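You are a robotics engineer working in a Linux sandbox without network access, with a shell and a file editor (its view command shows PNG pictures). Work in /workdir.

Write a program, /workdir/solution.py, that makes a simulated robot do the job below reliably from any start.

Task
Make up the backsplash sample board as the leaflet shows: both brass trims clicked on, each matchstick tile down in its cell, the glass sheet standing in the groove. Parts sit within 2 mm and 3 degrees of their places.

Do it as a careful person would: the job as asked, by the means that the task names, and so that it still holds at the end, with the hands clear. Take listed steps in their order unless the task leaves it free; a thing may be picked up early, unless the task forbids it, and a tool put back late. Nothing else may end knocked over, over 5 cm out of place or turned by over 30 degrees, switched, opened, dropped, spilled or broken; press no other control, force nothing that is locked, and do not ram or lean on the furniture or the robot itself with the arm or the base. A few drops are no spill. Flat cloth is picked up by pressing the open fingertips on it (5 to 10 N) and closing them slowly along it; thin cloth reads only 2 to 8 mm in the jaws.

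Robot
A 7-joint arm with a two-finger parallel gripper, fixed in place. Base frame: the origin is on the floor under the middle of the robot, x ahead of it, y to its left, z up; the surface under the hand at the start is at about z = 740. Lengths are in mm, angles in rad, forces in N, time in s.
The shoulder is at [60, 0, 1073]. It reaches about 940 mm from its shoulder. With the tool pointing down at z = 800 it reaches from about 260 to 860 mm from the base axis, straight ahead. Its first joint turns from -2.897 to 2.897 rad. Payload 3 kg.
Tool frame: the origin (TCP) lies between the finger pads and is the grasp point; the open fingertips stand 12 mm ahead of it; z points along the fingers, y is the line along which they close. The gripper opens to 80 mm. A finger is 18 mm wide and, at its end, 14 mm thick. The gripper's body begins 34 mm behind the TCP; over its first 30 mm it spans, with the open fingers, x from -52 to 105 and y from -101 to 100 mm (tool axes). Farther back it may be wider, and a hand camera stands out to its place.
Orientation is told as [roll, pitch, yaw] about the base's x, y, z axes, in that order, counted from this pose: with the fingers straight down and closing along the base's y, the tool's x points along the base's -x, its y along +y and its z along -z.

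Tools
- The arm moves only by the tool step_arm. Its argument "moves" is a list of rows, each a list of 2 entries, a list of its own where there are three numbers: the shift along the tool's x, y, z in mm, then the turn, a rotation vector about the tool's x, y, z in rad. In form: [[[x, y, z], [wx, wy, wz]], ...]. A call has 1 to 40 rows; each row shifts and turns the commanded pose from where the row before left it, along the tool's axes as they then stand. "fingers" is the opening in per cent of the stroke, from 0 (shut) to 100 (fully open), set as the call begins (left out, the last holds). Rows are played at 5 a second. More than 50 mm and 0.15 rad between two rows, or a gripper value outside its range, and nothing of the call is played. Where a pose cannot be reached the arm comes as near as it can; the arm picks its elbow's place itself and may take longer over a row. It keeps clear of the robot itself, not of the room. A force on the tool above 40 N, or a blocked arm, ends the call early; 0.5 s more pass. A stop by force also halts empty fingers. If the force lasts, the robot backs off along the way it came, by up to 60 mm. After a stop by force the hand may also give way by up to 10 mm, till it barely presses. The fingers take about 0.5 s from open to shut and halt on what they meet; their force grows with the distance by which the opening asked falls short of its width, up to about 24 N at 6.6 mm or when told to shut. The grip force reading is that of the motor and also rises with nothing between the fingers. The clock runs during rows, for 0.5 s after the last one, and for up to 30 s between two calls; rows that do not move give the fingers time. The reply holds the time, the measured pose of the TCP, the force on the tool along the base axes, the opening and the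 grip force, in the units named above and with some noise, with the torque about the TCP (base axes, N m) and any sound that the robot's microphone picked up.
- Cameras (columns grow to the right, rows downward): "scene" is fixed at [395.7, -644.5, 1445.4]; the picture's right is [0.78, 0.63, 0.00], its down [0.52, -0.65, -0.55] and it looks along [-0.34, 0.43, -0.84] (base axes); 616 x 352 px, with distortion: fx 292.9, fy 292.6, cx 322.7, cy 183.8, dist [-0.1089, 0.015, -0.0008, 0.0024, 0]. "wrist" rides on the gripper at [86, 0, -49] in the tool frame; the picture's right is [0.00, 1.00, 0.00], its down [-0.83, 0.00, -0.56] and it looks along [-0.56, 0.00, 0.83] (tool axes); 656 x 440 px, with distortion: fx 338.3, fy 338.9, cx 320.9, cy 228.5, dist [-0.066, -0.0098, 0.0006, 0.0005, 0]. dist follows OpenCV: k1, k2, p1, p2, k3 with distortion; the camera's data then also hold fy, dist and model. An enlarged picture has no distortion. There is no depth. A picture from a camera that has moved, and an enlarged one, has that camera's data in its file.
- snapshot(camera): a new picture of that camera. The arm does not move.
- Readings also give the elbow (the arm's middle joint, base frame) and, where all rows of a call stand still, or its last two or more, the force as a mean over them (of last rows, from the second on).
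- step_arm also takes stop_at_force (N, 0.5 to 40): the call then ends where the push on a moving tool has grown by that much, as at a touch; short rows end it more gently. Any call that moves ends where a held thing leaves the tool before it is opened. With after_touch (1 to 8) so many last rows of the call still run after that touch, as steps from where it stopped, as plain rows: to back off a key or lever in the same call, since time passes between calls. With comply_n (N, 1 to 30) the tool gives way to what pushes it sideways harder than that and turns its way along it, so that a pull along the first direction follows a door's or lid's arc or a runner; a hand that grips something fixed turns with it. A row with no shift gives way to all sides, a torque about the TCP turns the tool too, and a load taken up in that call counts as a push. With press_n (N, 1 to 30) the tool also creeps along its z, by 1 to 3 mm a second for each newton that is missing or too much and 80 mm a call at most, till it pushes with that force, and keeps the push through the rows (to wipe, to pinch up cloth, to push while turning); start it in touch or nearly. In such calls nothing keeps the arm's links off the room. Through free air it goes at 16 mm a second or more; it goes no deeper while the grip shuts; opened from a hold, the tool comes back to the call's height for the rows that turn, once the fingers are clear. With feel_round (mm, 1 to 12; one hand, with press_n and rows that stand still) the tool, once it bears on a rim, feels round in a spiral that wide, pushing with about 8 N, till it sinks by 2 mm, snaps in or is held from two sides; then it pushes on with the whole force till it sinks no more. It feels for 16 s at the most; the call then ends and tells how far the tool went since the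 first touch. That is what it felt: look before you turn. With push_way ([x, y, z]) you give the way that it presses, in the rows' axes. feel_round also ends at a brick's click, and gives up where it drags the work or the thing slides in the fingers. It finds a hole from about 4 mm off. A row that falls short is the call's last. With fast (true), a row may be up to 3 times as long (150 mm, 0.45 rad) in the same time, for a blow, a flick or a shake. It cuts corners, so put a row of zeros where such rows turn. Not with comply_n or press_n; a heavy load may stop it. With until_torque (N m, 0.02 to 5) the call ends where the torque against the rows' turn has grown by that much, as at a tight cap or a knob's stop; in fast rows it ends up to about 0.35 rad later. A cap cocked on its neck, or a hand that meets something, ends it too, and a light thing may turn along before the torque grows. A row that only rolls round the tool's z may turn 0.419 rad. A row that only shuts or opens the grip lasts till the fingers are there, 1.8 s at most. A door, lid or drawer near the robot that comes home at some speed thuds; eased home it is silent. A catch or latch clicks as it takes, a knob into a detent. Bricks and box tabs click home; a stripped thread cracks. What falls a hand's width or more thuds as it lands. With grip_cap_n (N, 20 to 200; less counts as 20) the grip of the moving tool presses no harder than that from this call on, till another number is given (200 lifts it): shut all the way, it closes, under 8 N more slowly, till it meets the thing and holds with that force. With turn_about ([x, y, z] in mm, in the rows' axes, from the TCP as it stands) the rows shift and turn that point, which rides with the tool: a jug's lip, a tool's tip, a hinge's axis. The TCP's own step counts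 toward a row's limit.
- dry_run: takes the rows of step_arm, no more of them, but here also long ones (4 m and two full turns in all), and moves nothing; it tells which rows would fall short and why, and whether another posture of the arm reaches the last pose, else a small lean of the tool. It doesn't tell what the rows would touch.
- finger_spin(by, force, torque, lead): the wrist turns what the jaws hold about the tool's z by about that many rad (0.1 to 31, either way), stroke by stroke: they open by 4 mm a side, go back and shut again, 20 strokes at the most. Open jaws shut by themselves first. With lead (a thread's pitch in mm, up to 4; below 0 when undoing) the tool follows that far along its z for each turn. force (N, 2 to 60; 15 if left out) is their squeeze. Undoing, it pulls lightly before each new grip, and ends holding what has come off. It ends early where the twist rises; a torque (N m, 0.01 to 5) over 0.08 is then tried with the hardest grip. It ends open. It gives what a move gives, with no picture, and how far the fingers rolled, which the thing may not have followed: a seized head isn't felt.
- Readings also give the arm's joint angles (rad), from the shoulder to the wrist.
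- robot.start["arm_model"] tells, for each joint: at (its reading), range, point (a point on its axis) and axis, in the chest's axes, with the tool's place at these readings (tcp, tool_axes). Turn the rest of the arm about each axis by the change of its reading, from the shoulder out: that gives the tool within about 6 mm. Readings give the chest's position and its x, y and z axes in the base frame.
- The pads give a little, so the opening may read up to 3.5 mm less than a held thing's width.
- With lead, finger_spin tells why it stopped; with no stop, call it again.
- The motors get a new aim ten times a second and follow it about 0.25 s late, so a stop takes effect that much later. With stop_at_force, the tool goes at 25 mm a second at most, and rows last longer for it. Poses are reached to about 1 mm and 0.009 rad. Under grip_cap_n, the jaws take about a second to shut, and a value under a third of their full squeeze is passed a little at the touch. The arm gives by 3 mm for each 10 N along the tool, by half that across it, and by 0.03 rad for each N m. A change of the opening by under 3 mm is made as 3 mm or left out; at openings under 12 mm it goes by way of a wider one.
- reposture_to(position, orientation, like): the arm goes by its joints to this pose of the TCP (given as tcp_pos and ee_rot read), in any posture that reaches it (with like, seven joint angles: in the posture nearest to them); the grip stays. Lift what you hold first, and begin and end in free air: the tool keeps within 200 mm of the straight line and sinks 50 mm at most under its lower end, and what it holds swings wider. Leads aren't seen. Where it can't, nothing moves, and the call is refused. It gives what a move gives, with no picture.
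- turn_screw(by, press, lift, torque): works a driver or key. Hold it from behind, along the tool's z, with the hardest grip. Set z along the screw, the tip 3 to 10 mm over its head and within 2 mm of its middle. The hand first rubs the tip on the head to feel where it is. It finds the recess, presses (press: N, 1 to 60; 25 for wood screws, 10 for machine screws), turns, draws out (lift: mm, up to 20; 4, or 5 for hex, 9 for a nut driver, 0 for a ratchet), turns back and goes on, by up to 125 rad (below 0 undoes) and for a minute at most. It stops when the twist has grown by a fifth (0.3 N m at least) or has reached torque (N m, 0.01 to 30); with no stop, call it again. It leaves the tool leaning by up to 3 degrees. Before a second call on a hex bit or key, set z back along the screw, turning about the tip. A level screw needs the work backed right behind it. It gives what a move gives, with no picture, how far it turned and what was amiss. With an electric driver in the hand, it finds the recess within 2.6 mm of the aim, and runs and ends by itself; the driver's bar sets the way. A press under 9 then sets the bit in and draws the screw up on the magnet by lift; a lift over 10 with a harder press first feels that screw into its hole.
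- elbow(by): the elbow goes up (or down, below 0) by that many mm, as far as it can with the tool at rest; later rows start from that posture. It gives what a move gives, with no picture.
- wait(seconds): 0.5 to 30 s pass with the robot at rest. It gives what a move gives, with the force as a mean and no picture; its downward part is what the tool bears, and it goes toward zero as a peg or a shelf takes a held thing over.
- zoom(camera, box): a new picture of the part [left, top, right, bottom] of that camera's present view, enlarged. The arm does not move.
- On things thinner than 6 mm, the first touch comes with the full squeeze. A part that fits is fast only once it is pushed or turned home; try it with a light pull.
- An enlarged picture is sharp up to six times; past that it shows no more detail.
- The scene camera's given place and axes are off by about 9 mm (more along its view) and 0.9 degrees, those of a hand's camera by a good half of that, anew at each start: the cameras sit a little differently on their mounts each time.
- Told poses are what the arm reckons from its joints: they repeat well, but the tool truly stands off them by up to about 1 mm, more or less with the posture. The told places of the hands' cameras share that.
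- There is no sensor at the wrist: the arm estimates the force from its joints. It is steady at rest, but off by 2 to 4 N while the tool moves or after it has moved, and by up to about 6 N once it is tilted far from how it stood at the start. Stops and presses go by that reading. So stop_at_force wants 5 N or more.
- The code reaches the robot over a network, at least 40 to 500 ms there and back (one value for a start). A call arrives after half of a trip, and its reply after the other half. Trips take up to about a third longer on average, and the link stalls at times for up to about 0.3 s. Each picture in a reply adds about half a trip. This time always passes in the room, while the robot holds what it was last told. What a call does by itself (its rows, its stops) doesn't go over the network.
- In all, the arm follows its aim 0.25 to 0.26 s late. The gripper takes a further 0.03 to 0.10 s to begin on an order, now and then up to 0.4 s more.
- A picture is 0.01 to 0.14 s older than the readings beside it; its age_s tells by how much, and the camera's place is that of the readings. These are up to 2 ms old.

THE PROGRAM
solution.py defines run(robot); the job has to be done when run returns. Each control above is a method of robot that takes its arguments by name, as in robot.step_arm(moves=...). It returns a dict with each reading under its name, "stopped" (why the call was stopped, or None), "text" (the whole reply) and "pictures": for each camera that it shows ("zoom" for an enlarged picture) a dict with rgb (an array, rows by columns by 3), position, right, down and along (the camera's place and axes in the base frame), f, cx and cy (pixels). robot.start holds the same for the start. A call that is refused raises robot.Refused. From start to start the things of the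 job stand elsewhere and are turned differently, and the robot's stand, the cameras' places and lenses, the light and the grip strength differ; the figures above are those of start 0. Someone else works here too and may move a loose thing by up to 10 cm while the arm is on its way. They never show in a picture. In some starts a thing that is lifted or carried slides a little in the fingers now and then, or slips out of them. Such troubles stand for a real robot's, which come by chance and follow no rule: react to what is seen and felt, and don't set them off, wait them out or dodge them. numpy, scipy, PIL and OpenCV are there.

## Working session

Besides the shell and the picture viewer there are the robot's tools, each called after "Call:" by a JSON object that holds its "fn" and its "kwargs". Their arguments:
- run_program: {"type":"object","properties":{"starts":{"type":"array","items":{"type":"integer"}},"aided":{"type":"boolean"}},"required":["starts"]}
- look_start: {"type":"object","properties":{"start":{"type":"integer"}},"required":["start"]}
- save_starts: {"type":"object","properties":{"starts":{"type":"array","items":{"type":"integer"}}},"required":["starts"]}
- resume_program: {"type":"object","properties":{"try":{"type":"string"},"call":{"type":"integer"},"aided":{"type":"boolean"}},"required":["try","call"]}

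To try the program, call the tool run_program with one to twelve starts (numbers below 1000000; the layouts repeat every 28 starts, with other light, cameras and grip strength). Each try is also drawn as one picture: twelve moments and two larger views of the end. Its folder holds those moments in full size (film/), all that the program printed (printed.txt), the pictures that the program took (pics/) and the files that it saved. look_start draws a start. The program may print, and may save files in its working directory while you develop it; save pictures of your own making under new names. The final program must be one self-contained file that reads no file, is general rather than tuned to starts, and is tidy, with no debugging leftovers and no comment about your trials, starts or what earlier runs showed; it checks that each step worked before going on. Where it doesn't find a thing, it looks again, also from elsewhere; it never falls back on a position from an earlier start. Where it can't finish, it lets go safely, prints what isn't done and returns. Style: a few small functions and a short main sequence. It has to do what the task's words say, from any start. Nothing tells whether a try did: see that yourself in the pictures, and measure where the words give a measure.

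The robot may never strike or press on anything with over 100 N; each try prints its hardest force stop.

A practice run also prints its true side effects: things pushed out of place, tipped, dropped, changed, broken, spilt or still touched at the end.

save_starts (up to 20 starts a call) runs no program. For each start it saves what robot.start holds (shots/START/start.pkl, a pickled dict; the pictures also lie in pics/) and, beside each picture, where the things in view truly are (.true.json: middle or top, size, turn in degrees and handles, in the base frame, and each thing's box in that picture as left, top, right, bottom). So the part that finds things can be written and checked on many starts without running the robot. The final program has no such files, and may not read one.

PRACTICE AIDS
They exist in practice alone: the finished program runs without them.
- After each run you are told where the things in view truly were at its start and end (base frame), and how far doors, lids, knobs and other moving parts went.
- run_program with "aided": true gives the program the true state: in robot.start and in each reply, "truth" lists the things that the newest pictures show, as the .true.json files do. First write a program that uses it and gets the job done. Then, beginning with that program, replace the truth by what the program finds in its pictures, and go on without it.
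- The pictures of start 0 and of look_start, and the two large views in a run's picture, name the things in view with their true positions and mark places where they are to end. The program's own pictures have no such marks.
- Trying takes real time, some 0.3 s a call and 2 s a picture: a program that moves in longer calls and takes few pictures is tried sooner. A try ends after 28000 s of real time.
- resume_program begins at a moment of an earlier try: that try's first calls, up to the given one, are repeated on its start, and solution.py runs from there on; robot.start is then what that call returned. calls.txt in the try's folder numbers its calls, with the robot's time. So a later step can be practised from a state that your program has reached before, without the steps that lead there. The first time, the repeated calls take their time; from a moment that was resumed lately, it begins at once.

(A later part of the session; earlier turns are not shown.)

View /workdir/v/a.png

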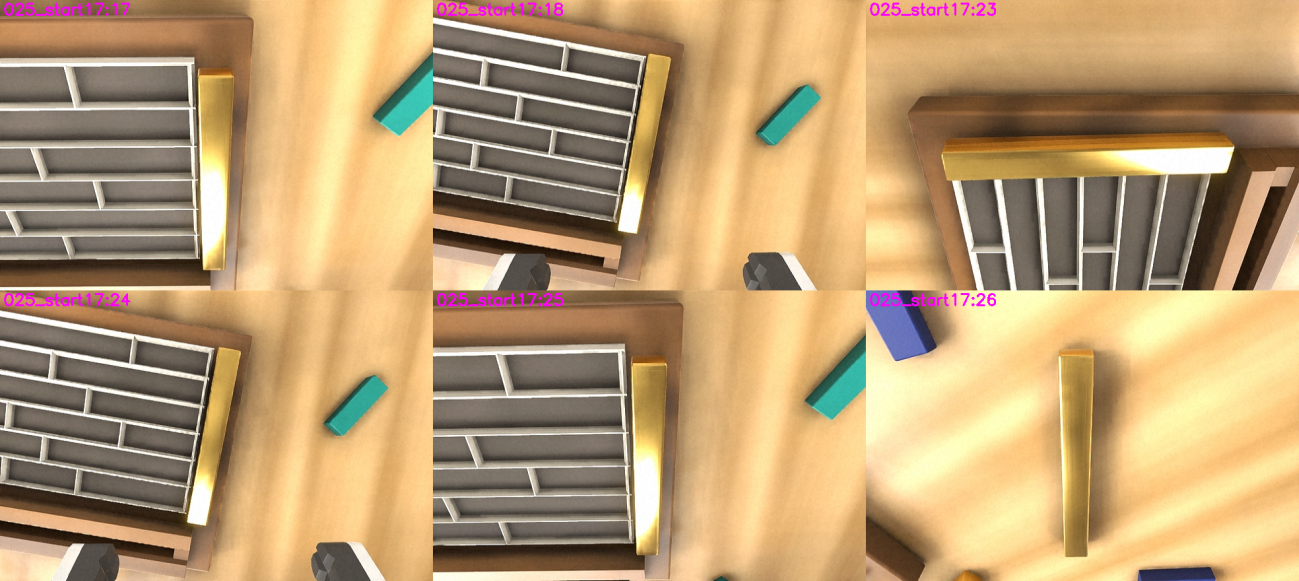

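```bash
cd /workdir && ls && wc -l src/*.py && cat dev/build.sh && cat src/a_core.py src/b_look.py
```

```text
dev
pics
runs
shots
solution.py
src
start0
v
  488 src/a_core.py
   72 src/b_look.py
  171 src/c_see.py
  153 src/d_bench.py
  146 src/e_plan.py
  375 src/f_act.py
 1405 total
#!/bin/bash
# usage: dev/build.sh [extra files...]  (dev build with hooks)
cd /workdir; cat src/*.py dev/hooks.py "$@" > solution.py; python -m pyflakes solution.py 2>/dev/null | head; python -c "import ast;ast.parse(open('solution.py').read())"
"""Make up the backsplash sample board: two brass trims, sixteen tiles and a glass sheet.

Lengths are in mm. A pose is a 4 x 4 matrix. The hand's frame has its origin at the TCP, z up
along the fingers, y along their stroke and the camera on its -x side. The board's frame has its
origin in the middle of the cells' floor, x toward the groove and z up. A part's frame has its
origin in the part's middle, x along its length and z up.
"""
import itertools
from dataclasses import dataclass, replace

import cv2
import numpy as np
from scipy import ndimage
from scipy.optimize import least_squares
from scipy.spatial.transform import Rotation

# The leaflet's rows in its order, from the groove forward; each from left to right, with the
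# tiles' lengths in cell units.
ROWS = (
    (("teal", 3), ("white", 2), ("blue", 3)),
    (("white", 4), ("grey", 4)),
    (("blue", 2), ("teal", 3), ("white", 3)),
    (("grey", 3), ("white", 3), ("teal", 2)),
    (("teal", 4), ("blue", 4)),
    (("white", 2), ("grey", 4), ("blue", 2)),
)

# The kit.
CELL_UNIT, ROW_PITCH, JOINT = 26.0, 19.0, 4.0
RIB_PROFILE = np.array([[1.6, 0.0], [1.6, 2.1], [0.0, 5.4]])
CELL_FLOOR = 21.0
TILE_WIDTH, TILE_HEIGHT, ROUNDING = 15.0, 10.0, 0.9
TRIM_SIZE, TRIM_Y, TRIM_TOP, TRIM_SLOT = (114.5, 13.8, 12.0), 114.4, 11.6, 4.5
GLASS_SIZE, GROOVE_X, RACK_FLOOR, RACK_SIZE = (200.0, 6.0, 90.0), 82.8, 8.0, (228.0, 58.0, 26.0)
LEAFLET_SLOPE = 1.8

# The robot.
SURFACE_Z = 740.0
SHOULDER = np.array([60.0, 0.0, 1073.0])
WRIST_HEIGHT, WRIST_OFFSET, NEAREST, FARTHEST = 207.0, 88.0, 215.0, 715.0
TOOL_AXES = np.diag([-1.0, 1.0, -1.0])
TIP, PAD_FRONT, PAD_GIVE, STROKE = 12.4, 8.8, 0.9, 80.0
RELEASE, RUB = 6.0, 1.2  # how far the fingers open to let go, and how far they press in to slide a part
CAMERA_MOUNT = np.array([[0, 0.8270, 0.5622, -85.9], [1, 0, 0, 0.1], [0, 0.5622, -0.8270, 49.35], [0, 0, 0, 1]])
WHOLE_PICTURE = (0, 0, 656, 440)


class Trouble(Exception):
    """A step could not be done."""


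# ---------------------------------------------------------------- poses

def pose(x=0.0, y=0.0, z=0.0, yaw=0.0, pitch=0.0, roll=0.0):
    m = np.eye(4)
    m[:3, 3] = x, y, z
    if yaw or pitch or roll:
        m[:3, :3] = Rotation.from_euler("xyz", [roll, pitch, yaw]).as_matrix()
    return m


def twist(v):
    """The pose of a shift v[:3] and a rotation vector v[3:6]."""
    m = pose(*v[:3])
    m[:3, :3] = Rotation.from_rotvec(v[3:6]).as_matrix()
    return m


def untwist(m):
    return np.r_[m[:3, 3], Rotation.from_matrix(m[:3, :3]).as_rotvec()]


def apply(m, points):
    return np.asarray(points, float) @ m[:3, :3].T + m[:3, 3]


def between(a, b):
    """Pose b as seen from pose a."""
    return np.linalg.solve(a, b)


def gap(a, b):
    """How far two poses are apart, a turn counted at a lever of 50 mm."""
    return np.linalg.norm(untwist(between(a, b)) * [1, 1, 1, 50, 50, 50])


def raised(m, height):
    return pose(z=height) @ m


def wrap(angle, middle=0.0, period=2 * np.pi):
    return (angle - middle + period / 2) % period - period / 2 + middle


def yaw_of(m):
    return np.arctan2(m[1, 0] - m[0, 1], m[0, 0] + m[1, 1])


def polar(m):
    """Distance and bearing of a pose from the shoulder's axis."""
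    x, y = m[:2, 3] - SHOULDER[:2]
    return np.hypot(x, y), np.arctan2(y, x)


def at_polar(distance, bearing, z, yaw=0.0):
    return pose(SHOULDER[0], yaw=bearing) @ pose(distance, 0, z, yaw)


def wrist_turn(hand):
    """The hand's yaw against its bearing, on the branch that the last joint covers."""
    return wrap(yaw_of(hand) - polar(hand)[1], 0.7)


def wrist_place(hand):
    """The middle of the arm's wrist, which stands off the hand's axis toward the shoulder."""
    up = hand[:3, 2]
    flange = hand[:3, 3] + WRIST_HEIGHT * up
    inward = SHOULDER - flange - up * (up @ (SHOULDER - flange))
    return flange + WRIST_OFFSET * inward / np.linalg.norm(inward)


def reachable(hand, spare=0.0):
    stretch = np.linalg.norm(wrist_place(hand) - SHOULDER)
    return NEAREST + spare < stretch < FARTHEST - spare and -1.9 < wrist_turn(hand) < 3.3


# ---------------------------------------------------------------- the arm

class Arm:
    """Keeps the commanded pose of the hand and turns goals into rows."""

    def __init__(self, robot):
        self.robot, self.reading, self.offset, self.snaps = robot, robot.start, np.zeros(3), 0
        self.aim = self.measured

    @property
    def measured(self):
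        roll, pitch, yaw = self.reading["ee_rot"]
        return pose(*self.reading["tcp_pos"] + self.offset, yaw, pitch, roll)

    @property
    def width(self):
        return self.reading["width"]

    def agree_with(self, hand):
        """Count positions from here on as the camera does, which tells this pose for the hand."""
        shift = hand[:3, 3] - self.measured[:3, 3]
        self.offset, self.aim = self.offset + shift, pose(*shift) @ self.aim

    def rows(self, path):
        steps = [untwist(between(a, b)).reshape(2, 3) @ TOOL_AXES for a, b in zip([self.aim] + path, path)]
        return np.round(steps, 6).tolist()

    def can_follow(self, path):
        path = path[::-1][::len(path) // 40 + 1][::-1]
        try:
            return "every row is in reach" in self.robot.dry_run(moves=self.rows(path))["text"]
        except self.robot.Refused:
            return False

    def follow(self, path, settle=0, **options):
        """Run through the poses; False if the arm was stopped or fell short on the way."""
        path = path + path[-1:] * settle
        for first in range(0, len(path), 40):
            leg = path[first:first + 40]
            try:
                self.reading = self.robot.step_arm(moves=self.rows(leg), **options)
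            except self.robot.Refused as refusal:
                raise Trouble(f"a move was refused: {refusal}") from refusal
            self.snaps += "snap" in str(self.reading.get("heard"))
            if self.reading["stopped"] or gap(leg[-1], self.measured) > 12:
                poses = [m for a, b in zip([self.aim] + leg, leg) for m in line(a, b, 0.25)]
                nearest = min(poses, key=lambda m: gap(m, self.measured))
                self.aim = nearest if gap(nearest, self.measured) < 2.5 else self.measured
                return False
            self.aim = leg[-1]
        return True

    def move(self, goal, step=20.0, **options):
        return self.follow(line(self.aim, goal, step), **options)

    def travel(self, path, **options):
        """Follow a path through free air."""
        if not self.follow(path, settle=1, **options):
            raise Trouble("the arm did not get where it was sent")
        self.aim = self.aim @ twist(0.3 * untwist(between(self.aim, self.measured)))

    def fingers(self, width):
        self.follow([self.aim], fingers=opening(width))

    def rise(self, height):
        self.move(raised(self.aim, height))

    def let_go(self):
        """Set down whatever is held, open the fingers and get clear."""
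        if self.reading["grasp_force"] > 8 and self.width > 2:
            self.move(raised(self.aim, SURFACE_Z + TIP - self.aim[2, 3]), step=4, stop_at_force=6)
            self.fingers(self.width + RELEASE)
        self.rise(max(20.0, SURFACE_Z + 150 - self.aim[2, 3]))

    @property
    def twisted(self):
        return abs(self.reading["joint angles"][2]) > 1.0

    def untwist_elbow(self):
        """Bring the elbow back into the upright plane through the hand, which has to be in free air."""
        _, lift, _, bend, _, tilt, _ = self.reading["joint angles"]
        like = [polar(self.aim)[1], lift, 0.0, bend, 0.0, tilt, -wrist_turn(self.aim)]
        try:
            self.reading = self.robot.reposture_to(position=list(self.reading["tcp_pos"]),
                                                   orientation=list(self.reading["ee_rot"]), like=like)
        except self.robot.Refused:
            LOG("REPOSTURE REFUSED")
            return
        LOG("reposture", self.reading["joint angles"], untwist(between(self.aim, self.measured)), self.reading["stopped"])
        self.aim = self.measured


def opening(width):
    return 100 * min(width, STROKE) / STROKE


def arc(a, b, height):
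    """Poses that rise from a to the height, swing round the base and come down on b."""
    start, end = (raised(m, max(0.0, height - m[2, 3])) for m in (a, b))
    return line(a, start, 20) + [start] + swing(start, end) + [end] + line(end, b, 20)


def line(a, b, step):
    change = untwist(between(a, b))
    count = int(np.ceil(max(np.linalg.norm(change[:3]) / step, np.linalg.norm(change[3:]) / 0.13, 1e-9)))
    return [a @ twist(change * k / count) for k in range(1, count + 1)]


def swing(a, b, fineness=1):
    """Poses from a to b along an arc round the base, the wrist turning the way its range allows."""
    def split(m):
        lean = between(at_polar(*polar(m), m[2, 3]), m @ pose(yaw=-wrist_turn(m)))
        return np.r_[polar(m), m[2, 3], wrist_turn(m), untwist(lean)[3:]]

    start, change = split(a), split(b) - split(a)
    length = np.linalg.norm(change[:3] * [1, max(polar(a)[0], polar(b)[0]), 1])
    turn = abs(change[1] + change[3]) + 0.9 * np.linalg.norm(change[[1, 4, 5]])
    count = int(np.ceil(max(length / 40, turn / 0.13, 1e-9))) * fineness
    values = [start + change * k / count for k in range(1, count + 1)]
    return [at_polar(*v[:3]) @ twist(np.r_[0, 0, 0, v[4:]]) @ pose(yaw=v[3]) for v in values]


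# ---------------------------------------------------------------- pictures and edge fitting

class View:
    """An enlarged picture of the wrist camera. The correction is that of the camera's mount
    (six values) and focal length (one)."""

    def __init__(self, picture, correction, width=STROKE):
        self.picture, self.correction, self.width = picture, correction, width
        self.rgb = picture["rgb"].astype(np.float32)
        self.told = np.eye(4)
        self.told[:3] = np.column_stack([picture[k] for k in ("right", "down", "along", "position")])
        self.hand = self.told @ np.linalg.inv(CAMERA_MOUNT)

    @property
    def camera(self):
        return self.told @ twist(self.correction)

    def project(self, points):
        seen = apply(np.linalg.inv(self.camera), points)
        focal = self.picture["f"] * (1 + self.correction[6])
        return focal * seen[..., :2] / np.maximum(seen[..., 2:], 1.0) + [self.picture["cx"], self.picture["cy"]]

    def sample(self, pixels):
        """Colours at the pixels, nan outside the picture."""
        grid = np.clip(pixels, -9, 9999).reshape(len(pixels), -1, 2).astype(np.float32)
        colours = cv2.remap(self.rgb, grid, None, cv2.INTER_LINEAR, borderValue=(np.nan,) * 3)
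        return colours.reshape(pixels.shape[:-1] + (3,))

    def behind_fingers(self, points):
        """Which points the fingers or the palm may hide."""
        eye = between(self.hand, self.camera)[:3, 3]
        rays = apply(np.linalg.inv(self.hand), points) - eye
        hit = eye + rays * (-PAD_FRONT - eye[0]) / np.maximum(rays[..., :1], 1e-6)
        rise, side = hit[..., 2] + TIP, np.abs(hit[..., 1]) - self.width / 2
        return (rise > 0) & (side > -0.2 * self.width / 2) & (side < 16 + np.maximum(rise - 17, 0)) | (rise > 31)

    def plan(self, plane, xs, ys):
        """The picture laid flat on a plane: rows along xs, columns along ys, nan where unseen."""
        points = apply(plane, np.stack(np.meshgrid(xs, ys, [0.0], indexing="ij"), -1)[:, :, 0])
        colours = self.sample(self.project(points))
        colours[self.behind_fingers(points)] = np.nan
        return colours


def edge(start, end, count, contrast=0):
    """Samples on an edge: place, direction, and 1 if it is brighter on its right, 0 if unknown."""
    start, end = np.asarray(start, float), np.asarray(end, float)
    direction = (end - start) / np.linalg.norm(end - start)
    return np.c_[np.linspace(start, end, count), np.tile(np.r_[direction, contrast], (count, 1))]


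def box_edges(size, eye, creases):
    """The outline of a box with rounded corners as it shows from the eye, with or without its creases."""
    half, found = np.asarray(size) / 2, []
    for axis, signs in itertools.product(range(3), itertools.product((1, -1), repeat=2)):
        corner, way = np.insert(signs, axis, 0), np.eye(3)[axis]
        faces = np.sum(corner * eye > half)
        if faces == 1 or faces == 2 and creases:
            core = corner * (half - ROUNDING)
            out = np.cross(way, eye - core) if faces == 1 else corner
            middle = core + ROUNDING * out * np.sign(out @ corner) / np.linalg.norm(out)
            reach = way * (half[axis] - min(2.5, half[axis] / 2))
            found.append(edge(middle - reach, middle + reach, 12 if half[axis] > 15 else 2 if axis == 2 else 8))
    return np.vstack(found)


class EdgeScan:
    """The picture's contrast across each sample of a model's edges."""

    def __init__(self, view, edges, at, reach):
        self.view, self.at = view, at
        points = apply(at, edges[:, :3])
        pixels = view.project(points)
        along = view.project(apply(at, edges[:, :3] + edges[:, 3:6])) - pixels
        along /= np.linalg.norm(along, axis=1, keepdims=True) + 1e-9
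        normals = along[:, ::-1] * [-1, 1]
        scales = view.picture["f"] / np.linalg.norm(points - view.camera[:3, 3], axis=1)
        self.steps = np.arange(-reach, reach + 0.01, 0.1)
        across = pixels[:, None] + self.steps[:, None] * (scales[:, None] * normals)[:, None]
        strips = np.mean([view.sample(across + k * along[:, None]) for k in (-2, -1, 0, 1, 2)], axis=0)
        blur = max(2.0, 9.0 / np.median(scales))
        slopes = ndimage.gaussian_filter1d(np.sqrt(strips), blur, axis=1, order=1) * blur * 2.5
        signed = np.maximum(edges[:, 6:] * slopes.sum(2) / np.sqrt(3), 0)
        contrast = np.where(edges[:, 6:] == 0, np.linalg.norm(slopes, axis=2), signed)
        keep = np.isfinite(contrast[:, len(self.steps) // 2])
        self.contrast, self.points = np.nan_to_num(contrast[keep]), edges[keep, :3]
        self.pixels, self.normals = pixels[keep], (normals / scales[:, None])[keep]

    def shifts(self, at):
        """How far each sample moves across its edge, in mm, with the model at another pose."""
        return np.sum((self.view.project(apply(at, self.points)) - self.pixels) * self.normals, axis=1)

    def gradient(self, motions):
        return np.column_stack([self.shifts(self.at @ twist(m)) for m in motions])

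    def search(self, motions, reach):
        """The pose, of a grid of them along three motions, with most contrast under its edges."""
        values = np.linspace(-reach, reach, 21)
        grid = np.array(list(itertools.product(values, repeat=3)))
        strength = ndimage.gaussian_filter1d(self.contrast / (self.contrast + 2.0), max(1.0, reach / 2), axis=1)
        index = np.rint((grid @ self.gradient(motions).T - self.steps[0]) * 10).astype(int)
        scores = strength[np.arange(len(strength)), np.clip(index, 0, len(self.steps) - 1)].sum(1)
        return self.at @ twist(grid[np.argmax(scores)] @ motions)

    def peaks(self, window):
        """For each sample, where the nearest clear edge lies and whether there is one."""
        c = self.contrast
        tops = np.zeros_like(c)
        tops[:, 1:-1] = c[:, 1:-1] * ((c[:, 1:-1] > c[:, :-2]) & (c[:, 1:-1] >= c[:, 2:]))
        tops *= (tops > 0.35) * (np.abs(self.steps) <= window) / (1 + (self.steps / window * 2) ** 2)
        return self.steps[np.argmax(tops, axis=1)], tops.max(1) > 0


def motions(names, lever):
    """Unit motions by name (x, y, z, and roll, pitch, yaw as r, p, w): 1 mm at the lever's end."""
    return np.diag([1, 1, 1] + [1 / lever] * 3)[["xyzrpw".index(n) for n in names]]


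def align(view, outline, at, lever, reach=0.0, search="xyw", refine="xyw", windows=(1.2, 0.7)):
    """Fit a model to the picture. outline(eye) gives its edges. Returns the pose and the share of
    the edges that the picture bears out."""
    def scan(span):
        return EdgeScan(view, outline(between(at, view.camera)[:3, 3]), at, span)

    if len(scan(1.0).points) < 12:
        return at, 0.0
    while reach >= 2.0:
        at = scan(2.2 * reach).search(motions(search, lever), reach)
        reach /= 3
    for window in windows:
        edges, free = scan(window + 2.0), motions(refine, lever)
        offsets, found = edges.peaks(window)
        gradient = edges.gradient(free)[found]
        fit = least_squares(lambda v: np.r_[gradient @ v - offsets[found], 0.15 * v], np.zeros(len(free)),
                            loss="cauchy", f_scale=window / 4)
        at = at @ twist(fit.x @ free)
    return at, support(view, outline, at)


def support(view, outline, at, tolerance=0.6):
    """The share of a model's edges that the picture shows within the tolerance, or within a pixel."""
    eye = between(at, view.camera)[:3, 3]
    edges = EdgeScan(view, outline(eye), at, 3.0)
    tolerance = max(tolerance, np.linalg.norm(eye) / view.picture["f"])
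    return edges.peaks(tolerance)[1].mean() if len(edges.points) >= 12 else 0.0


# ---------------------------------------------------------------- the board and the camera

def cells():
    """Colour, middle (x, y) and length of each tile's cell, in the leaflet's order."""
    for index, row in enumerate(ROWS):
        left = 4 * CELL_UNIT
        for colour, units in row:
            length = units * CELL_UNIT
            yield colour, np.array([(2.5 - index) * ROW_PITCH, left - length / 2]), length
            left -= length


def cell_edges(eye, middle, length):
    """The outline of an empty cell's dark floor between its white ribs."""
    found = []
    for out in np.array([[1, 0], [0, 1], [-1, 0], [0, -1]]):
        way = np.array([-out[1], out[0]])
        half = np.array([ROW_PITCH, length]) / 2
        distances = np.abs(out) @ half - RIB_PROFILE[:, 0]
        eye_out = (eye[:2] - middle) @ out
        inmost = np.argmin((distances - eye_out) / (eye[2] - RIB_PROFILE[:, 1]))
        centre, z = middle + out * distances[inmost], RIB_PROFILE[inmost, 1]
        reach = np.abs(way) @ half - 7.5
        found.append(edge([*(centre - way * reach), z], [*(centre + way * reach), z], 4 if out[1] else 6, 1))
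    return np.vstack(found)


def grid_edges(eye):
    return np.vstack([cell_edges(eye, middle, length) for _, middle, length in cells()])


def log_colours(colours):
    """Log brightness, blueness and greenness."""
    r, g, b = np.moveaxis(np.log(colours + 8.0), -1, 0)
    return np.stack([(r + g + b) / 3, b - r, g - 0.7 * r - 0.3 * b], axis=-1)


def rectangles(mask, xs, ys):
    """Pose, length, width and filled share of the rectangle round each patch of a plan's mask."""
    step = xs[1] - xs[0]
    for contour in cv2.findContours(mask.astype(np.uint8), cv2.RETR_EXTERNAL, cv2.CHAIN_APPROX_NONE)[0]:
        (x, y), (a, b), angle = cv2.minAreaRect(contour[:, :, ::-1].copy())
        yaw = wrap(np.radians(angle + 90 * (b > a)), 0, np.pi)
        filled = cv2.contourArea(contour) / max(a * b, 1)
        yield pose(xs[0] + x * step, ys[0] + y * step, 0, yaw), (max(a, b) + 1) * step, (min(a, b) + 1) * step, filled


def spot_board(view):
    """Rough poses for the board: patches of its grid's size that lack the colour of wood."""
    xs, ys = np.arange(100.0, 1000, 2), np.arange(-800.0, 800, 2)
    blueness = log_colours(view.plan(pose(z=SURFACE_Z + CELL_FLOOR), xs, ys))[..., 1]
    for level in (-0.4, -0.3, -0.5, -0.2, -0.6):
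        mask = cv2.morphologyEx((blueness > level).astype(np.uint8), cv2.MORPH_OPEN, np.ones((11, 11)))
        for at, length, width, filled in rectangles(mask, xs, ys):
            if 195 < length < 250 and 102 < width < 135 and filled > 0.8:
                yield pose(*at[:2, 3], SURFACE_Z + CELL_FLOOR, wrap(yaw_of(at) + np.pi / 2, polar(at)[1], np.pi))


def facing(target, distance, pitch=0.0):
    """The hand's pose that puts the target in the middle of the picture, the hand turned like it."""
    hand = target @ pose(pitch=pitch)
    return hand @ pose(*-apply(CAMERA_MOUNT, [0, 0, distance]))


def fit_board(view, guess):
    """The board's pose in one view, and the share of its grid that the view bears out."""
    best = guess, 0.0
    for across, along in itertools.product((0, -ROW_PITCH, ROW_PITCH), (0, -14, 14)):
        if best[1] < 0.85:
            fit = align(view, grid_edges, guess @ pose(across, along), 100, 9, refine="xyzrpw",
                        windows=(8, 6, 4, 2, 1.2, 0.7))
            best = max(best, fit, key=lambda f: f[1])
    return best


def solve_camera(views, boards):
    """Set the camera's correction to what agrees best with all views, and give the board's pose."""
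    scans = [EdgeScan(v, grid_edges(between(b, v.camera)[:3, 3]), b, 3.0) for v, b in zip(views, boards)]
    peaks = [scan.peaks(0.8) for scan in scans]
    level = pose(*boards[0][:2, 3], SURFACE_Z + CELL_FLOOR, yaw_of(boards[0]))

    def board_at(values):
        return level @ pose(values[7], values[8], 0, 0.01 * values[9])

    def misfit(values):
        views[0].correction[:] = values[:7] * [1, 1, 1, 0.003, 0.003, 0.003, 0.002]
        errors = [(scan.shifts(board_at(values)) - offsets)[found] for scan, (offsets, found) in zip(scans, peaks)]
        return np.concatenate(errors + [0.05 * values[:6], 0.5 * values[6:7]])

    values = least_squares(misfit, np.zeros(10), loss="soft_l1", f_scale=0.3).x
    if np.median(np.abs(misfit(values))) > 0.4:
        raise Trouble("the views of the board do not agree")
    return board_at(values)


class Camera:
    """The wrist camera: takes views and knows how its true mount differs from the told one."""

    def __init__(self, arm):
        self.arm, self.correction = arm, np.zeros(7)

    def look(self, points=None):
        """A picture of the whole field, or of the part of it that holds the points."""
        box = WHOLE_PICTURE
        if points is not None:
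            whole = View(self.arm.robot.start["pictures"]["wrist"], self.correction)
            whole.told = self.arm.measured @ CAMERA_MOUNT
            pixels = whole.project(points)
            low = np.clip(pixels.min(0), 0, np.subtract(box[2:], 110))
            box = np.r_[low, np.clip(pixels.max(0), low + 110, box[2:])].round().tolist()
        picture = self.arm.robot.zoom(camera="wrist", box=list(box))["pictures"]["zoom"]
        view = View(picture, self.correction, self.arm.width)
        self.arm.agree_with(view.hand)
        return view


def corners(at, size):
    return apply(at, np.array(list(itertools.product((-0.5, 0.5), repeat=3))) * size)


def overlook(distance, bearing, yaw=np.pi, height=430.0):
    """The hand's pose for a picture of the table from above."""
    hand = at_polar(distance, bearing, SURFACE_Z + height, yaw) @ pose(pitch=0.5)
    return hand @ pose(*-CAMERA_MOUNT[:3, 3])


def find_board(arm, camera):
    """Look over the table till the board's grid shows."""
    for distance, bearing in itertools.product((500, 380), (0.0, -0.7, 0.7)):
        arm.travel(arc(arm.aim, overlook(distance, bearing, 0.0), SURFACE_Z + 250), fingers=100)
        for guess in spot_board(camera.look()):
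            arm.travel(arc(arm.aim, facing(guess, 260), 0))
            board, share = fit_board(camera.look(corners(guess, (190, 280, 0))), guess)
            if share > 0.75:
                return pose(*board[:2, 3], guess[2, 3], yaw_of(board))
    raise Trouble("the board was not found")


def calibrate(arm, camera):
    """Find the board and, from views of it all round, the camera's true mount."""
    board = find_board(arm, camera)
    views, boards = [], []
    for distance, yaw in ((220, 0.0), (220, -1.3), (360, -1.2), (360, 1.57), (220, 1.57), (240, 2.8)):
        arm.travel(arc(arm.aim, facing(board @ pose(yaw=yaw), distance), 0))
        view = camera.look(corners(board, (160, 250, 0)))
        fitted, share = fit_board(view, board)
        LOG("cal", share, fitted[:3, 3])
        if share > 0.75:
            views.append(view)
            boards.append(fitted)
    if len(views) < 4:
        raise Trouble("the board did not show clearly")
    return solve_camera(views, boards)


def survey(arm, camera, board, attempt=0):
    """Views from above that cover the table round the board; each attempt takes them from other places."""
    nearer, aside = ((0, 0.0), (70, 0.2), (-30, -0.2), (130, 0.0))[attempt % 4]
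    stations = [(480, turn) for turn in (-0.75, 0.0, 0.75)] + [(720, turn) for turn in (0.66, 0.22, -0.22, -0.66)]
    for distance, turn in stations:
        hand = overlook(distance - nearer, polar(board)[1] + turn + aside)
        arm.travel(arc(arm.aim, hand, SURFACE_Z + 320), fingers=100)
        yield camera.look()
        if arm.twisted and distance < 500:
            arm.untwist_elbow()
```

```bash
cd /workdir && cat src/c_see.py
```

```text
# ---------------------------------------------------------------- finding the parts

@dataclass(eq=False)
class Part:
    """A tile (by its colour), a trim or the glass, and where it is or has to go."""
    kind: str
    size: tuple
    at: np.ndarray
    share: float = 0.0
    upset: bool = False

    def outline(self, eye):
        edges = box_edges(self.size, eye, creases=self.kind in ("glass", "brass"))
        return edges[edges[:, 2] > -20]

    def like(self, other):
        return self.kind == other.kind and self.size[0] == other.size[0]

    def fitted(self, view, reach, **options):
        """The part as the view shows it, within reach of where it was."""
        return Part(self.kind, self.size, *align(view, self.outline, self.at, self.size[0] / 2, reach, **options))

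    @property
    def clear(self):
        return self.share > {"brass": 0.35, "glass": 0.75}.get(self.kind, 0.55)

    @property
    def on_table(self):
        return self.at[2, 3] < SURFACE_Z + 12


def tile_size(units):
    return units * CELL_UNIT - JOINT, TILE_WIDTH, TILE_HEIGHT


KIT = {(colour, tile_size(units)) for row in ROWS for colour, units in row} | {("brass", TRIM_SIZE)}


def top_points(size, inset):
    """A grid of points on a box's top."""
    xs, ys = (np.linspace(inset - s / 2, s / 2 - inset, n) for s, n in zip(size, (12, 3)))
    return np.stack(np.meshgrid(xs, ys, [size[2] / 2], indexing="ij"), -1).reshape(-1, 3)


def side_points(size, eye, distance):
    """Points beside each of a box's four sides that it does not hide from the eye."""
    half, sides = np.asarray(size) / 2, []
    for out in np.array([[1, 0, 0], [-1, 0, 0], [0, 1, 0], [0, -1, 0]]):
        middle = out * (half + distance) + [0, 0, -half[2] if out @ eye > np.abs(out) @ half else half[2]]
        reach = 0.7 * half * np.cross(out, [0, 0, 1])
        sides.append(np.linspace(middle - reach, middle + reach, 9))
    return np.array(sides)


def stand_out(colours, step):
    """How each point of a plan differs in log colour from its surroundings."""
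    features = log_colours(cv2.GaussianBlur(colours, (0, 0), 1.0))
    features -= np.nanmedian(features[::8, ::8], axis=(0, 1))
    gains = np.array([40, 150, 400])
    coded = np.clip(np.nan_to_num(features) * gains + 128, 0, 255).astype(np.uint8)
    return features - (cv2.medianBlur(coded, int(35 / step) * 2 + 1) - 128.0) / gains


def kind_of(colour, wood):
    """What a thing is, by its log colour and that of the wood round it."""
    bright, blue, green = colour - wood
    if green > 0.25:
        return "teal"
    if colour[1] - 2.5 * green > 0.22:
        return "blue"
    if blue > 0.25:
        return "white" if bright + colour[0] > 5.32 else "grey"
    return "brass" if green > 0.03 else None


def colour_at(view, points):
    """The median log colour over the last axis of points; nan if any of them is out of sight."""
    colours = log_colours(view.sample(view.project(points)))
    colours[view.behind_fingers(points)] = np.nan
    return np.median(colours, axis=-2)


def identify(view, part):
    """What a box that was fitted to the view is; None unless it stands out on all four sides."""
    eye = between(part.at, view.camera)[:3, 3]
    top = colour_at(view, apply(part.at, top_points(part.size, 3.0)))
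    sides = colour_at(view, apply(part.at, side_points(part.size, eye, 5.0)))
    contrasts = np.linalg.norm((top - sides) * [0.2, 1, 3], axis=1)
    if contrasts.min() > max(0.15, 0.4 * np.median(contrasts)):
        return kind_of(top, np.median(sides, axis=0))


def locate(view, part, reach):
    """A tile or a trim fitted to the view, whether it lies flat or on its side."""
    flat = part.fitted(view, reach)
    if flat.share < 0.8:
        length, width, height = part.size
        tipped = Part(part.kind, (length, height, width), raised(part.at, (width - height) / 2)).fitted(view, reach)
        if tipped.share > max(0.8, flat.share + 0.15):
            return replace(flat, at=raised(tipped.at, (height - width) / 2), share=tipped.share)
    return flat


def confirm(view, part):
    """The part, if the view shows it about where it was."""
    seen = locate(view, part, 6.0)
    return seen if seen.clear and (not part.on_table or identify(view, seen) == part.kind) else None


def shows_slot(view, trim):
    """Whether a trim's top has the sharp steps of the slot that belongs underneath."""
    xs, ys = np.linspace(-46, 46, 47), TRIM_SLOT * np.array([-3, -2, -1, 0, 1, 2, 3]) / 3
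    colours = np.log(view.plan(raised(trim.at, trim.size[2] / 2), xs, ys) + 8)
    steps = np.linalg.norm(np.diff(colours, 3, axis=1)[:, [0, -1]], axis=2)
    return np.mean(steps.min(1) > 0.3) > 0.5


def see_glass(view, glass):
    """The glass fitted to the view, whether it stands upright or leans."""
    half = GLASS_SIZE[2] / 2
    starts = [glass.at @ pose(z=-half, roll=lean) @ pose(z=half) for lean in (0, -0.06, 0.06)]
    fits = [replace(glass, at=at).fitted(view, 0.0, refine="xyzrpw", windows=(3, 2, 1.2, 0.7))
            for at in starts + [glass.fitted(view, 6.0).at]]
    return max(fits, key=lambda fit: fit.share)


def spot_parts(view):
    """The tiles and trims that lie on the table in a view from above."""
    eye = view.camera[:3, 3]
    step = (eye[2] - SURFACE_Z) / 340
    xs, ys = (middle + step * np.arange(-360, 360) for middle in eye[:2])
    difference = stand_out(view.plan(pose(z=SURFACE_Z + 6), xs, ys), step)
    guesses, found = [], []
    for channel, level in ((1, 0.3), (1, 0.15), (1, 0.7), (2, 0.35), (2, 0.06), (2, 0.035)):
        mask = (difference[..., channel] > level).astype(np.uint8)
        mask = cv2.morphologyEx(mask, cv2.MORPH_OPEN, cv2.getStructuringElement(cv2.MORPH_ELLIPSE, (5, 5)))
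        for at, length, width, filled in rectangles(mask, xs, ys):
            if 38 < length < 135 and 8 < width < 32 and filled > 0.6:
                size = TRIM_SIZE if level < 0.1 else tile_size(int(np.clip(round(length / CELL_UNIT), 2, 4)))
                at = raised(at, SURFACE_Z + size[2] / 2)
                if abs(length - size[0] - 3) < 16 and not any(g.size == size and gap(g.at, at) < 3 for g in guesses):
                    guesses.append(Part("brass" if size == TRIM_SIZE else "tile", size, at))
    for part in (locate(view, guess, 4.0) for guess in guesses):
        part.kind = identify(view, part)
        if (part.kind, part.size) in KIT and part.clear:
            found.append(part)
    return best_of(found)


def overlap(a, b):
    return np.all(np.abs(between(a.at, b.at)[:2, 3]) < (a.size[0] / 2, 8))


def best_of(parts):
    """Of parts that claim the same place, the one that the pictures bear out best."""
    def merit(part):
        return part.share + part.size[0] / 200 + sum(part.like(p) and overlap(part, p) for p in parts) / 10

    kept = []
    for part in sorted(parts, key=merit, reverse=True):
        if not any(overlap(other, part) for other in kept):
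            kept.append(part)
    return kept


def in_sight(view, part):
    """Whether the view looks steeply down on the part's place, with nothing of the hand before it."""
    ray = part.at[:3, 3] - view.camera[:3, 3]
    return np.hypot(*ray[:2]) < -0.4 * ray[2] and np.isfinite(colour_at(view, corners(part.at, np.add(part.size, 20)))).all()
```

```bash
cd /workdir && cat src/d_bench.py src/e_plan.py
```

```text
# ---------------------------------------------------------------- the table and what is on it

def block(xs, ys, z, step):
    """A level grid of points over a rectangle."""
    axes = [np.linspace(low, high, int(np.ceil((high - low) / step)) + 1) for low, high in (xs, ys)]
    return np.stack(np.meshgrid(*axes, [z]), -1).reshape(-1, 3)


def finger_points(width):
    """Points on the fingers' tips and flanks, with 2 mm to spare."""
    finger = np.vstack([block((-11, 11), (0, 16), -TIP, 4), block((-13, 13), (0, 29), 20, 7)]) + [0, width / 2, 0]
    return np.vstack([finger, finger * [1, -1, 1]])


def body_points(margin):
    """Points on the undersides of the hand's body, its camera and its flange."""
    tiers = ((-27, 27, 100, 34), (27, 52, 40, 45), (-106, -65, 25, 48), (-34, 34, 104, 70), (-110, 52, 40, 72),
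             (-85, 85, 60, 103))
    return np.vstack([block((back - margin, front + margin), (-side - margin, side + margin), z - margin, max(12, z / 4))
                      for back, front, side, z in tiers])


BODY, TIGHT_BODY = body_points(7.0), body_points(1.5)
SHUT_FINGERS, FINGERTIPS = finger_points(0) + [0, 0, 6], block((-9, 9), (-14, 14), -TIP, 2)
WRIST = np.vstack([block((-40, 40), (-40, 40), -75, 20), block((-75, 75), (-75, 75), -45, 20)])


def under(part, margin):
    """Points under a part that is carried."""
    x, y, z = np.array(part.size) / 2 + margin
    return apply(part.at, block((-x, x), (-y, y), -z, 5))


def wider_than(mask, count):
    return cv2.morphologyEx(mask.astype(np.uint8), cv2.MORPH_OPEN, np.ones((count, count))) > 0


class Bench:
    """The parts on the table, and a map of how high things stand over it."""
    STEP = 2.0
    XS, YS = np.arange(-500, 560, STEP), np.arange(-800, 800, STEP)

    def __init__(self, board, views):
        self.board, self.ground = board, raised(board, -CELL_FLOOR)
        self.to_map = np.diag([1 / self.STEP] * 2 + [1, 1]) @ np.linalg.inv(self.ground @ pose(self.XS[0], self.YS[0]))
        self.walls, self.clutter = self.find_obstacles(views)
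        self.fittings = [Part("frame", (174, 258, 20), board @ pose(16, 0, -11)),
                         Part("ribs", (117, 232, 10.8), board),
                         Part("groove", (29.5, 226, 34), board @ pose(GROOVE_X))]
        self.loose, self.laid = [], []
        self.find_glass(views)
        self.take_stock(views)

    def plans(self, views, height):
        """The views' log colours on a plane, against those of the wood."""
        colours = np.array([v.plan(raised(self.ground, height), self.XS, self.YS) for v in views])
        features = log_colours(colours)
        features -= np.nanmedian(features[:, 150:330:5, 200:600:5], axis=(0, 1, 2))
        return features, colours

    def find_glass(self, views):
        """Note the glass and its rack, by the strip at the height of its top that is not wood in any view."""
        top = RACK_FLOOR + GLASS_SIZE[2]
        blueness = np.fmin.reduce(self.plans(views, top - 2)[0][..., 1])
        found = []
        for level in (0.2, 0.3, 0.4):
            for at, length, width, filled in rectangles(blueness > level, self.XS, self.YS):
                if 185 < length < 225 and width < 30:
                    glass = Part("glass", GLASS_SIZE, self.ground @ raised(at, top - GLASS_SIZE[2] / 2))
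                    found += [glass.fitted(view, 6.0) for view in views]
        if found:
            glass = max(found, key=lambda fit: sum(support(view, fit.outline, fit.at, 1.5) for view in views))
            self.fittings.append(Part("rack", RACK_SIZE, pose(*glass.at[:2, 3], SURFACE_Z + 13, yaw_of(glass.at))))
            self.loose.append(glass)

    def find_obstacles(self, views):
        """Heights of the leaflets, which lean back from their front edges, and a mask of the lesser things."""
        features, colours = self.plans(views, 0)
        features[colours[..., 0] > 245] = 0
        bright, blue, green = np.moveaxis(features, -1, 0)
        odd = (green - 0.3 * blue > 0.1) | (bright < -0.65)
        clutter = (np.fmin.reduce(blue) > 0.22) | (odd.sum(0) > 0.6 * np.isfinite(bright).sum(0))
        clutter[(np.abs(self.XS - 16) < 110)[:, None] & (np.abs(self.YS) < 145)] = False
        clutter = ndimage.binary_fill_holes(ndimage.binary_closing(clutter, iterations=3))
        wide = wider_than(clutter & (self.XS > 120)[:, None], 13)
        large = ndimage.binary_propagation(wider_than(wide, 31), mask=wide)
        large = ndimage.binary_dilation(large, np.ones((1, 17)))
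        depth = np.cumsum(np.maximum.accumulate(large, axis=0), axis=0) * self.STEP
        return np.where(depth > 0, np.minimum(LEAFLET_SLOPE * depth + 5, 290), -5.0), wider_than(clutter, 4)

    def outline_mask(self, part, margin):
        mask = np.zeros(self.walls.shape, np.uint8)
        outline = apply(self.to_map, corners(part.at, np.add(part.size, 2 * margin)))[:, 1::-1]
        cv2.fillConvexPoly(mask, cv2.convexHull(np.rint(outline).astype(np.int32)), 1)
        return mask > 0

    def lookup(self, heights, points):
        """How far the points lie above what the map shows under them."""
        x, y, z = apply(self.to_map, points).T
        return z - heights[np.clip(np.rint(x), 0, len(self.XS) - 1).astype(int),
                           np.clip(np.rint(y), 0, len(self.YS) - 1).astype(int)]

    def heights(self, without=()):
        heights = np.maximum(self.walls, np.where(self.clutter, 18.0, -5.0))
        for part in self.fittings + self.laid + self.loose:
            if part not in without:
                mask = self.outline_mask(part, 4.0 if part.kind == "glass" else 0.0)
                heights[mask] = np.maximum(heights[mask], corners(part.at, part.size)[:, 2].max() - SURFACE_Z)
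        return heights

    def take_stock(self, views):
        """Replace what is known of the loose tiles and trims by what the views show."""
        small = [part for part in self.loose if part.kind != "glass"]
        heights, seen = self.heights(small), []
        heights[heights < 19] = 0
        for view in views:
            known = [confirm(view, part) for part in small if in_sight(view, part)]
            seen += [part for part in spot_parts(view) + known
                     if part and self.lookup(heights, np.linspace(part.at[:3, 3], view.camera[:3, 3], 200)[:70]).min() > 0]
        seen = best_of(seen)
        for part in seen:
            self.clutter[self.outline_mask(part, 9.0)] = False
        gone = [part for part in small
                if any(in_sight(view, part) for view in views) or any(overlap(other, part) for other in seen)]
        self.loose = seen + [part for part in self.loose if part not in gone]

    def forget(self, part):
        self.loose = [other for other in self.loose if other is not part]

    def headroom(self, heights, hand, points, body=BODY):
        """How far the arm, with these points of the fingers or the load, is above everything."""
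        points = np.vstack([apply(hand, np.vstack([body, points])), WRIST + wrist_place(hand)])
        return self.lookup(heights, points).min()

    def route(self, start, goal, points):
        """A path over everything in the way, no higher than it needs to be."""
        heights = self.heights()
        for height in SURFACE_Z + np.array([70, 95, 130, 170, 230]):
            ends = [raised(m, max(0.0, height - m[2, 3])) for m in (start, goal)]
            if all(self.headroom(heights, m, points) > 10 for m in swing(*ends, fineness=3)):
                return arc(start, goal, height)
        return arc(start, goal, SURFACE_Z + 330)


def map_bench(arm, camera, board):
    """Survey the table till the glass, the tallest thing to keep clear of, is known."""
    for attempt in range(4):
        bench = Bench(board, list(survey(arm, camera, board, attempt)))
        if any(part.kind == "glass" for part in bench.loose):
            return bench
    raise Trouble("the glass sheet was not found")


# ---------------------------------------------------------------- planning

def places(board):
    """The parts as they belong, in the leaflet's order."""
    trims = [Part("brass", TRIM_SIZE, board @ pose(0, y, TRIM_TOP - TRIM_SIZE[2] / 2)) for y in (TRIM_Y, -TRIM_Y)]
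    tiles = [Part(colour, tile_size(length / CELL_UNIT), board @ pose(*middle, TILE_HEIGHT / 2, np.pi / 2))
             for colour, middle, length in cells()]
    return trims + tiles + [Part("glass", GLASS_SIZE, board @ pose(GROOVE_X, 0, GLASS_SIZE[2] / 2, np.pi / 2))]


@dataclass
class Grip:
    """The hand's pose in a part's frame, the part's width between the fingers and their opening round it."""
    hand: np.ndarray
    span: float
    gape: float


def grips(part):
    """The ways to hold a part, the best first: by its sides or, if it is short enough, by its ends."""
    length, width, height = part.size
    if part.kind == "glass":
        return [Grip(pose(0, 0, height / 2 + TIP - 38, yaw), width, width + 24) for yaw in (0, np.pi)]
    shifts = [shift for shift in (0, -8, 8, -16, 16, -26, 26) if abs(shift) < length / 2 - 15]
    found = []
    for depth in (7,) if part.on_table else (7, 4):
        z = height / 2 + TIP - depth
        found += [Grip(pose(0, 0, z, yaw) @ pose(shift), width, width + play)
                  for shift, play, yaw in itertools.product(shifts, (14, 7), (0, np.pi))]
        found += [Grip(pose(0, 0, z, yaw), length, min(length + play, STROKE))
                  for play, yaw in itertools.product((14, 6), (np.pi / 2, -np.pi / 2)) if length < STROKE - 4]
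    return found


def set_downs(bench, heights, goal, grip):
    """Poses of the hand that let a part go over its place, the fingertips just above its neighbours.
    A trim may lean on its left edge, so that the hand clears the glass in its rack."""
    hinge = pose(0, goal.size[1] / 2, -goal.size[2] / 2)
    opened = finger_points(grip.span + RELEASE) + [0, 0, 4]
    for lean, turn in itertools.product((0, 0.25, 0.3, 0.36) if goal.kind == "brass" else (0,), (0, np.pi)):
        hand = goal.at @ hinge @ pose(roll=-lean) @ between(hinge, pose(yaw=turn)) @ grip.hand
        fall = max(0.0, 0.6 - bench.lookup(heights, apply(hand, finger_points(grip.span - 4))).min())
        hand = raised(hand, fall)
        if fall < 9.5 and reachable(hand) and bench.headroom(heights, hand, opened, TIGHT_BODY) > 0:
            yield hand


def useful_grips(bench, goal):
    heights = bench.heights()
    return [grip for grip in grips(goal) if any(True for _ in set_downs(bench, heights, goal, grip))]


def free_grips(bench, heights, part, choices, spare=0.0):
    """Those of the grips for which there is room and reach where the part lies."""
    for grip in choices:
        hand = part.at @ grip.hand
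        if reachable(hand, spare) and bench.headroom(heights, hand, finger_points(grip.gape)) > 0:
            yield grip


def layovers(bench, part, grip, choices):
    """Poses of the hand that lay the part on a clear spot, where one of the chosen grips is free."""
    heights, room = bench.heights([part]), 35.0 if part.upset else 14.0
    spots = [at_polar(distance, polar(bench.board)[1] + turn, SURFACE_Z + part.size[2] / 2, yaw) for distance, turn, yaw
             in itertools.product(range(300, 680, 25), np.arange(-0.9, 0.91, 0.06), np.arange(4) * np.pi / 2)]
    for spot in sorted(spots, key=lambda m: np.linalg.norm((m - part.at)[:2, 3])):
        moved = replace(part, at=spot)
        if (bench.lookup(heights, under(moved, room) + [0, 0, room]).min() > 0
                and all(any(free_grips(bench, heights, moved, some, 20.0)) for some in ([grip], choices[:2]))):
            yield raised(spot @ grip.hand, 0.5)


def tipping_touches(part, width):
    """Ways to set the shut fingertips, leaning outward, on the left edge of a part that lies this wide."""
    top = part.size[1] + part.size[2] / 2 - width
    hand = pose(0, width / 2 - 5.5, top + 1.1, np.pi / 2, 0.2) @ pose(9, 0, TIP)
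    return [Grip(hand @ pose(yaw=turn), 0, 0) for turn in (0, np.pi)]


def rolls(part, width):
    """Pairs of a touch and a track that roll a part to its left, onto its next face."""
    track = np.array([[1, -2.1], [4, -2.4], [7, -2.4], [10, -3.2], [13, -4.8], [15, -7], [20, -7]])
    return [(part.at @ touch.hand, track @ part.at[:3, 1:3].T) for touch in tipping_touches(part, width)]


def touches(part, alongs, acrosses=(0, -3, 3), tilts=(0.35, -0.35, 0.55, -0.55, 0.18, -0.18, 0.7, 0.8)):
    """Poses that set an edge or a corner of the shut fingertips on the part's top, the plainest first."""
    yaws = np.r_[yaw_of(part.at) + np.arange(4) * np.pi / 2, polar(part.at)[1] + np.arange(8, -5, -1) * np.pi / 8]
    for roll, x, y, tilt, yaw in itertools.product((0, 0.22, -0.22), alongs, acrosses, tilts, yaws):
        spot = pose(*apply(part.at, [x, y, part.size[2] / 2]), yaw, tilt, roll)
        yield spot @ pose(-9 * np.sign(tilt), 13 * np.sign(roll), TIP)


def can_touch(bench, heights, hand, body=TIGHT_BODY):
    return reachable(hand) and bench.headroom(heights, hand, SHUT_FINGERS, body) > 2


def sweeps(bench, goal):
    """For each side of a place, the first and last pose of a push with the shut fingertips that
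    passes just over the neighbours and squares a part that stands proud."""
    heights, (length, width, height) = bench.heights(), goal.size
    for turn, reach in ((0, length / 2), (np.pi, length / 2), (np.pi / 2, width / 2 - 2), (-np.pi / 2, width / 2 - 2)):
        side = goal.at @ pose(z=height / 2, yaw=turn)
        for run_up, lift, tilt, flip in itertools.product((11, 7, 4), (1.2, 2.6), (0, -0.35, -0.55), (0, np.pi)):
            ends = [side @ pose(reach + out, 0, lift, pitch=tilt) @ pose(9, 0, TIP, flip) for out in (run_up, 0)]
            if all(reachable(m) and bench.headroom(heights, m, FINGERTIPS, TIGHT_BODY) > 0.6 for m in ends):
                yield ends
                break


def slides(bench, part, in_the_way):
    """Shifts of the part over the table, the shortest first, after which it can be gripped."""
    choices = [grip for grip in grips(part) if grip.gape > grip.span + 10 and abs(grip.hand[0, 3]) < 20]
    heights, lanes = bench.heights([part]), bench.heights([p for p in bench.loose if p not in in_the_way])
    footprint = under(part, 1.5)
    turns = np.r_[yaw_of(part.at), yaw_of(bench.board)][:, None] + np.arange(24) * np.pi / 12
    ways = [np.array([np.cos(turn), np.sin(turn), 0]) for turn in turns.ravel()]
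    streak = np.zeros(len(ways))
    for length in np.arange(8.0, 330, 8):
        for index, way in enumerate(ways):
            if streak[index] >= 0:
                moved = replace(part, at=pose(*way * length) @ part.at)
                if bench.lookup(lanes, footprint + way * length).min() < 0:
                    streak[index] = -1
                else:
                    streak[index] = (streak[index] + 1) * any(free_grips(bench, heights, moved, choices, 15.0))
                if streak[index] in (3, 6):
                    yield way * length


def drags(bench, part):
    """Pairs of a touch and a track that bring the part toward where it can be gripped. Other loose
    parts are pushed aside only if there is no way round them."""
    heights, end = bench.heights([part]), part.size[0] / 2 - 8
    others = [other for other in bench.loose if other is not part]
    for in_the_way, body in itertools.product((others, [p for p in others if p.kind == "glass"]), (BODY, TIGHT_BODY)):
        hands = [hand for hand in touches(part, (0, -end, end)) if can_touch(bench, heights, hand, body)]
        hands = hands[:60] + hands[60::len(hands) // 150 + 1]
        for shift in slides(bench, part, in_the_way) if hands else ():
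            length = np.linalg.norm(shift)
            steps = np.linspace(1, 0, int(length / 12) + 2)
            for hand in hands:
                if all(can_touch(bench, heights, pose(*shift * step) @ hand, body) for step in steps):
                    yield hand, np.array([[0, 0, 0], shift * min(1.0, 120 / length)]) - [0, 0, RUB]
```

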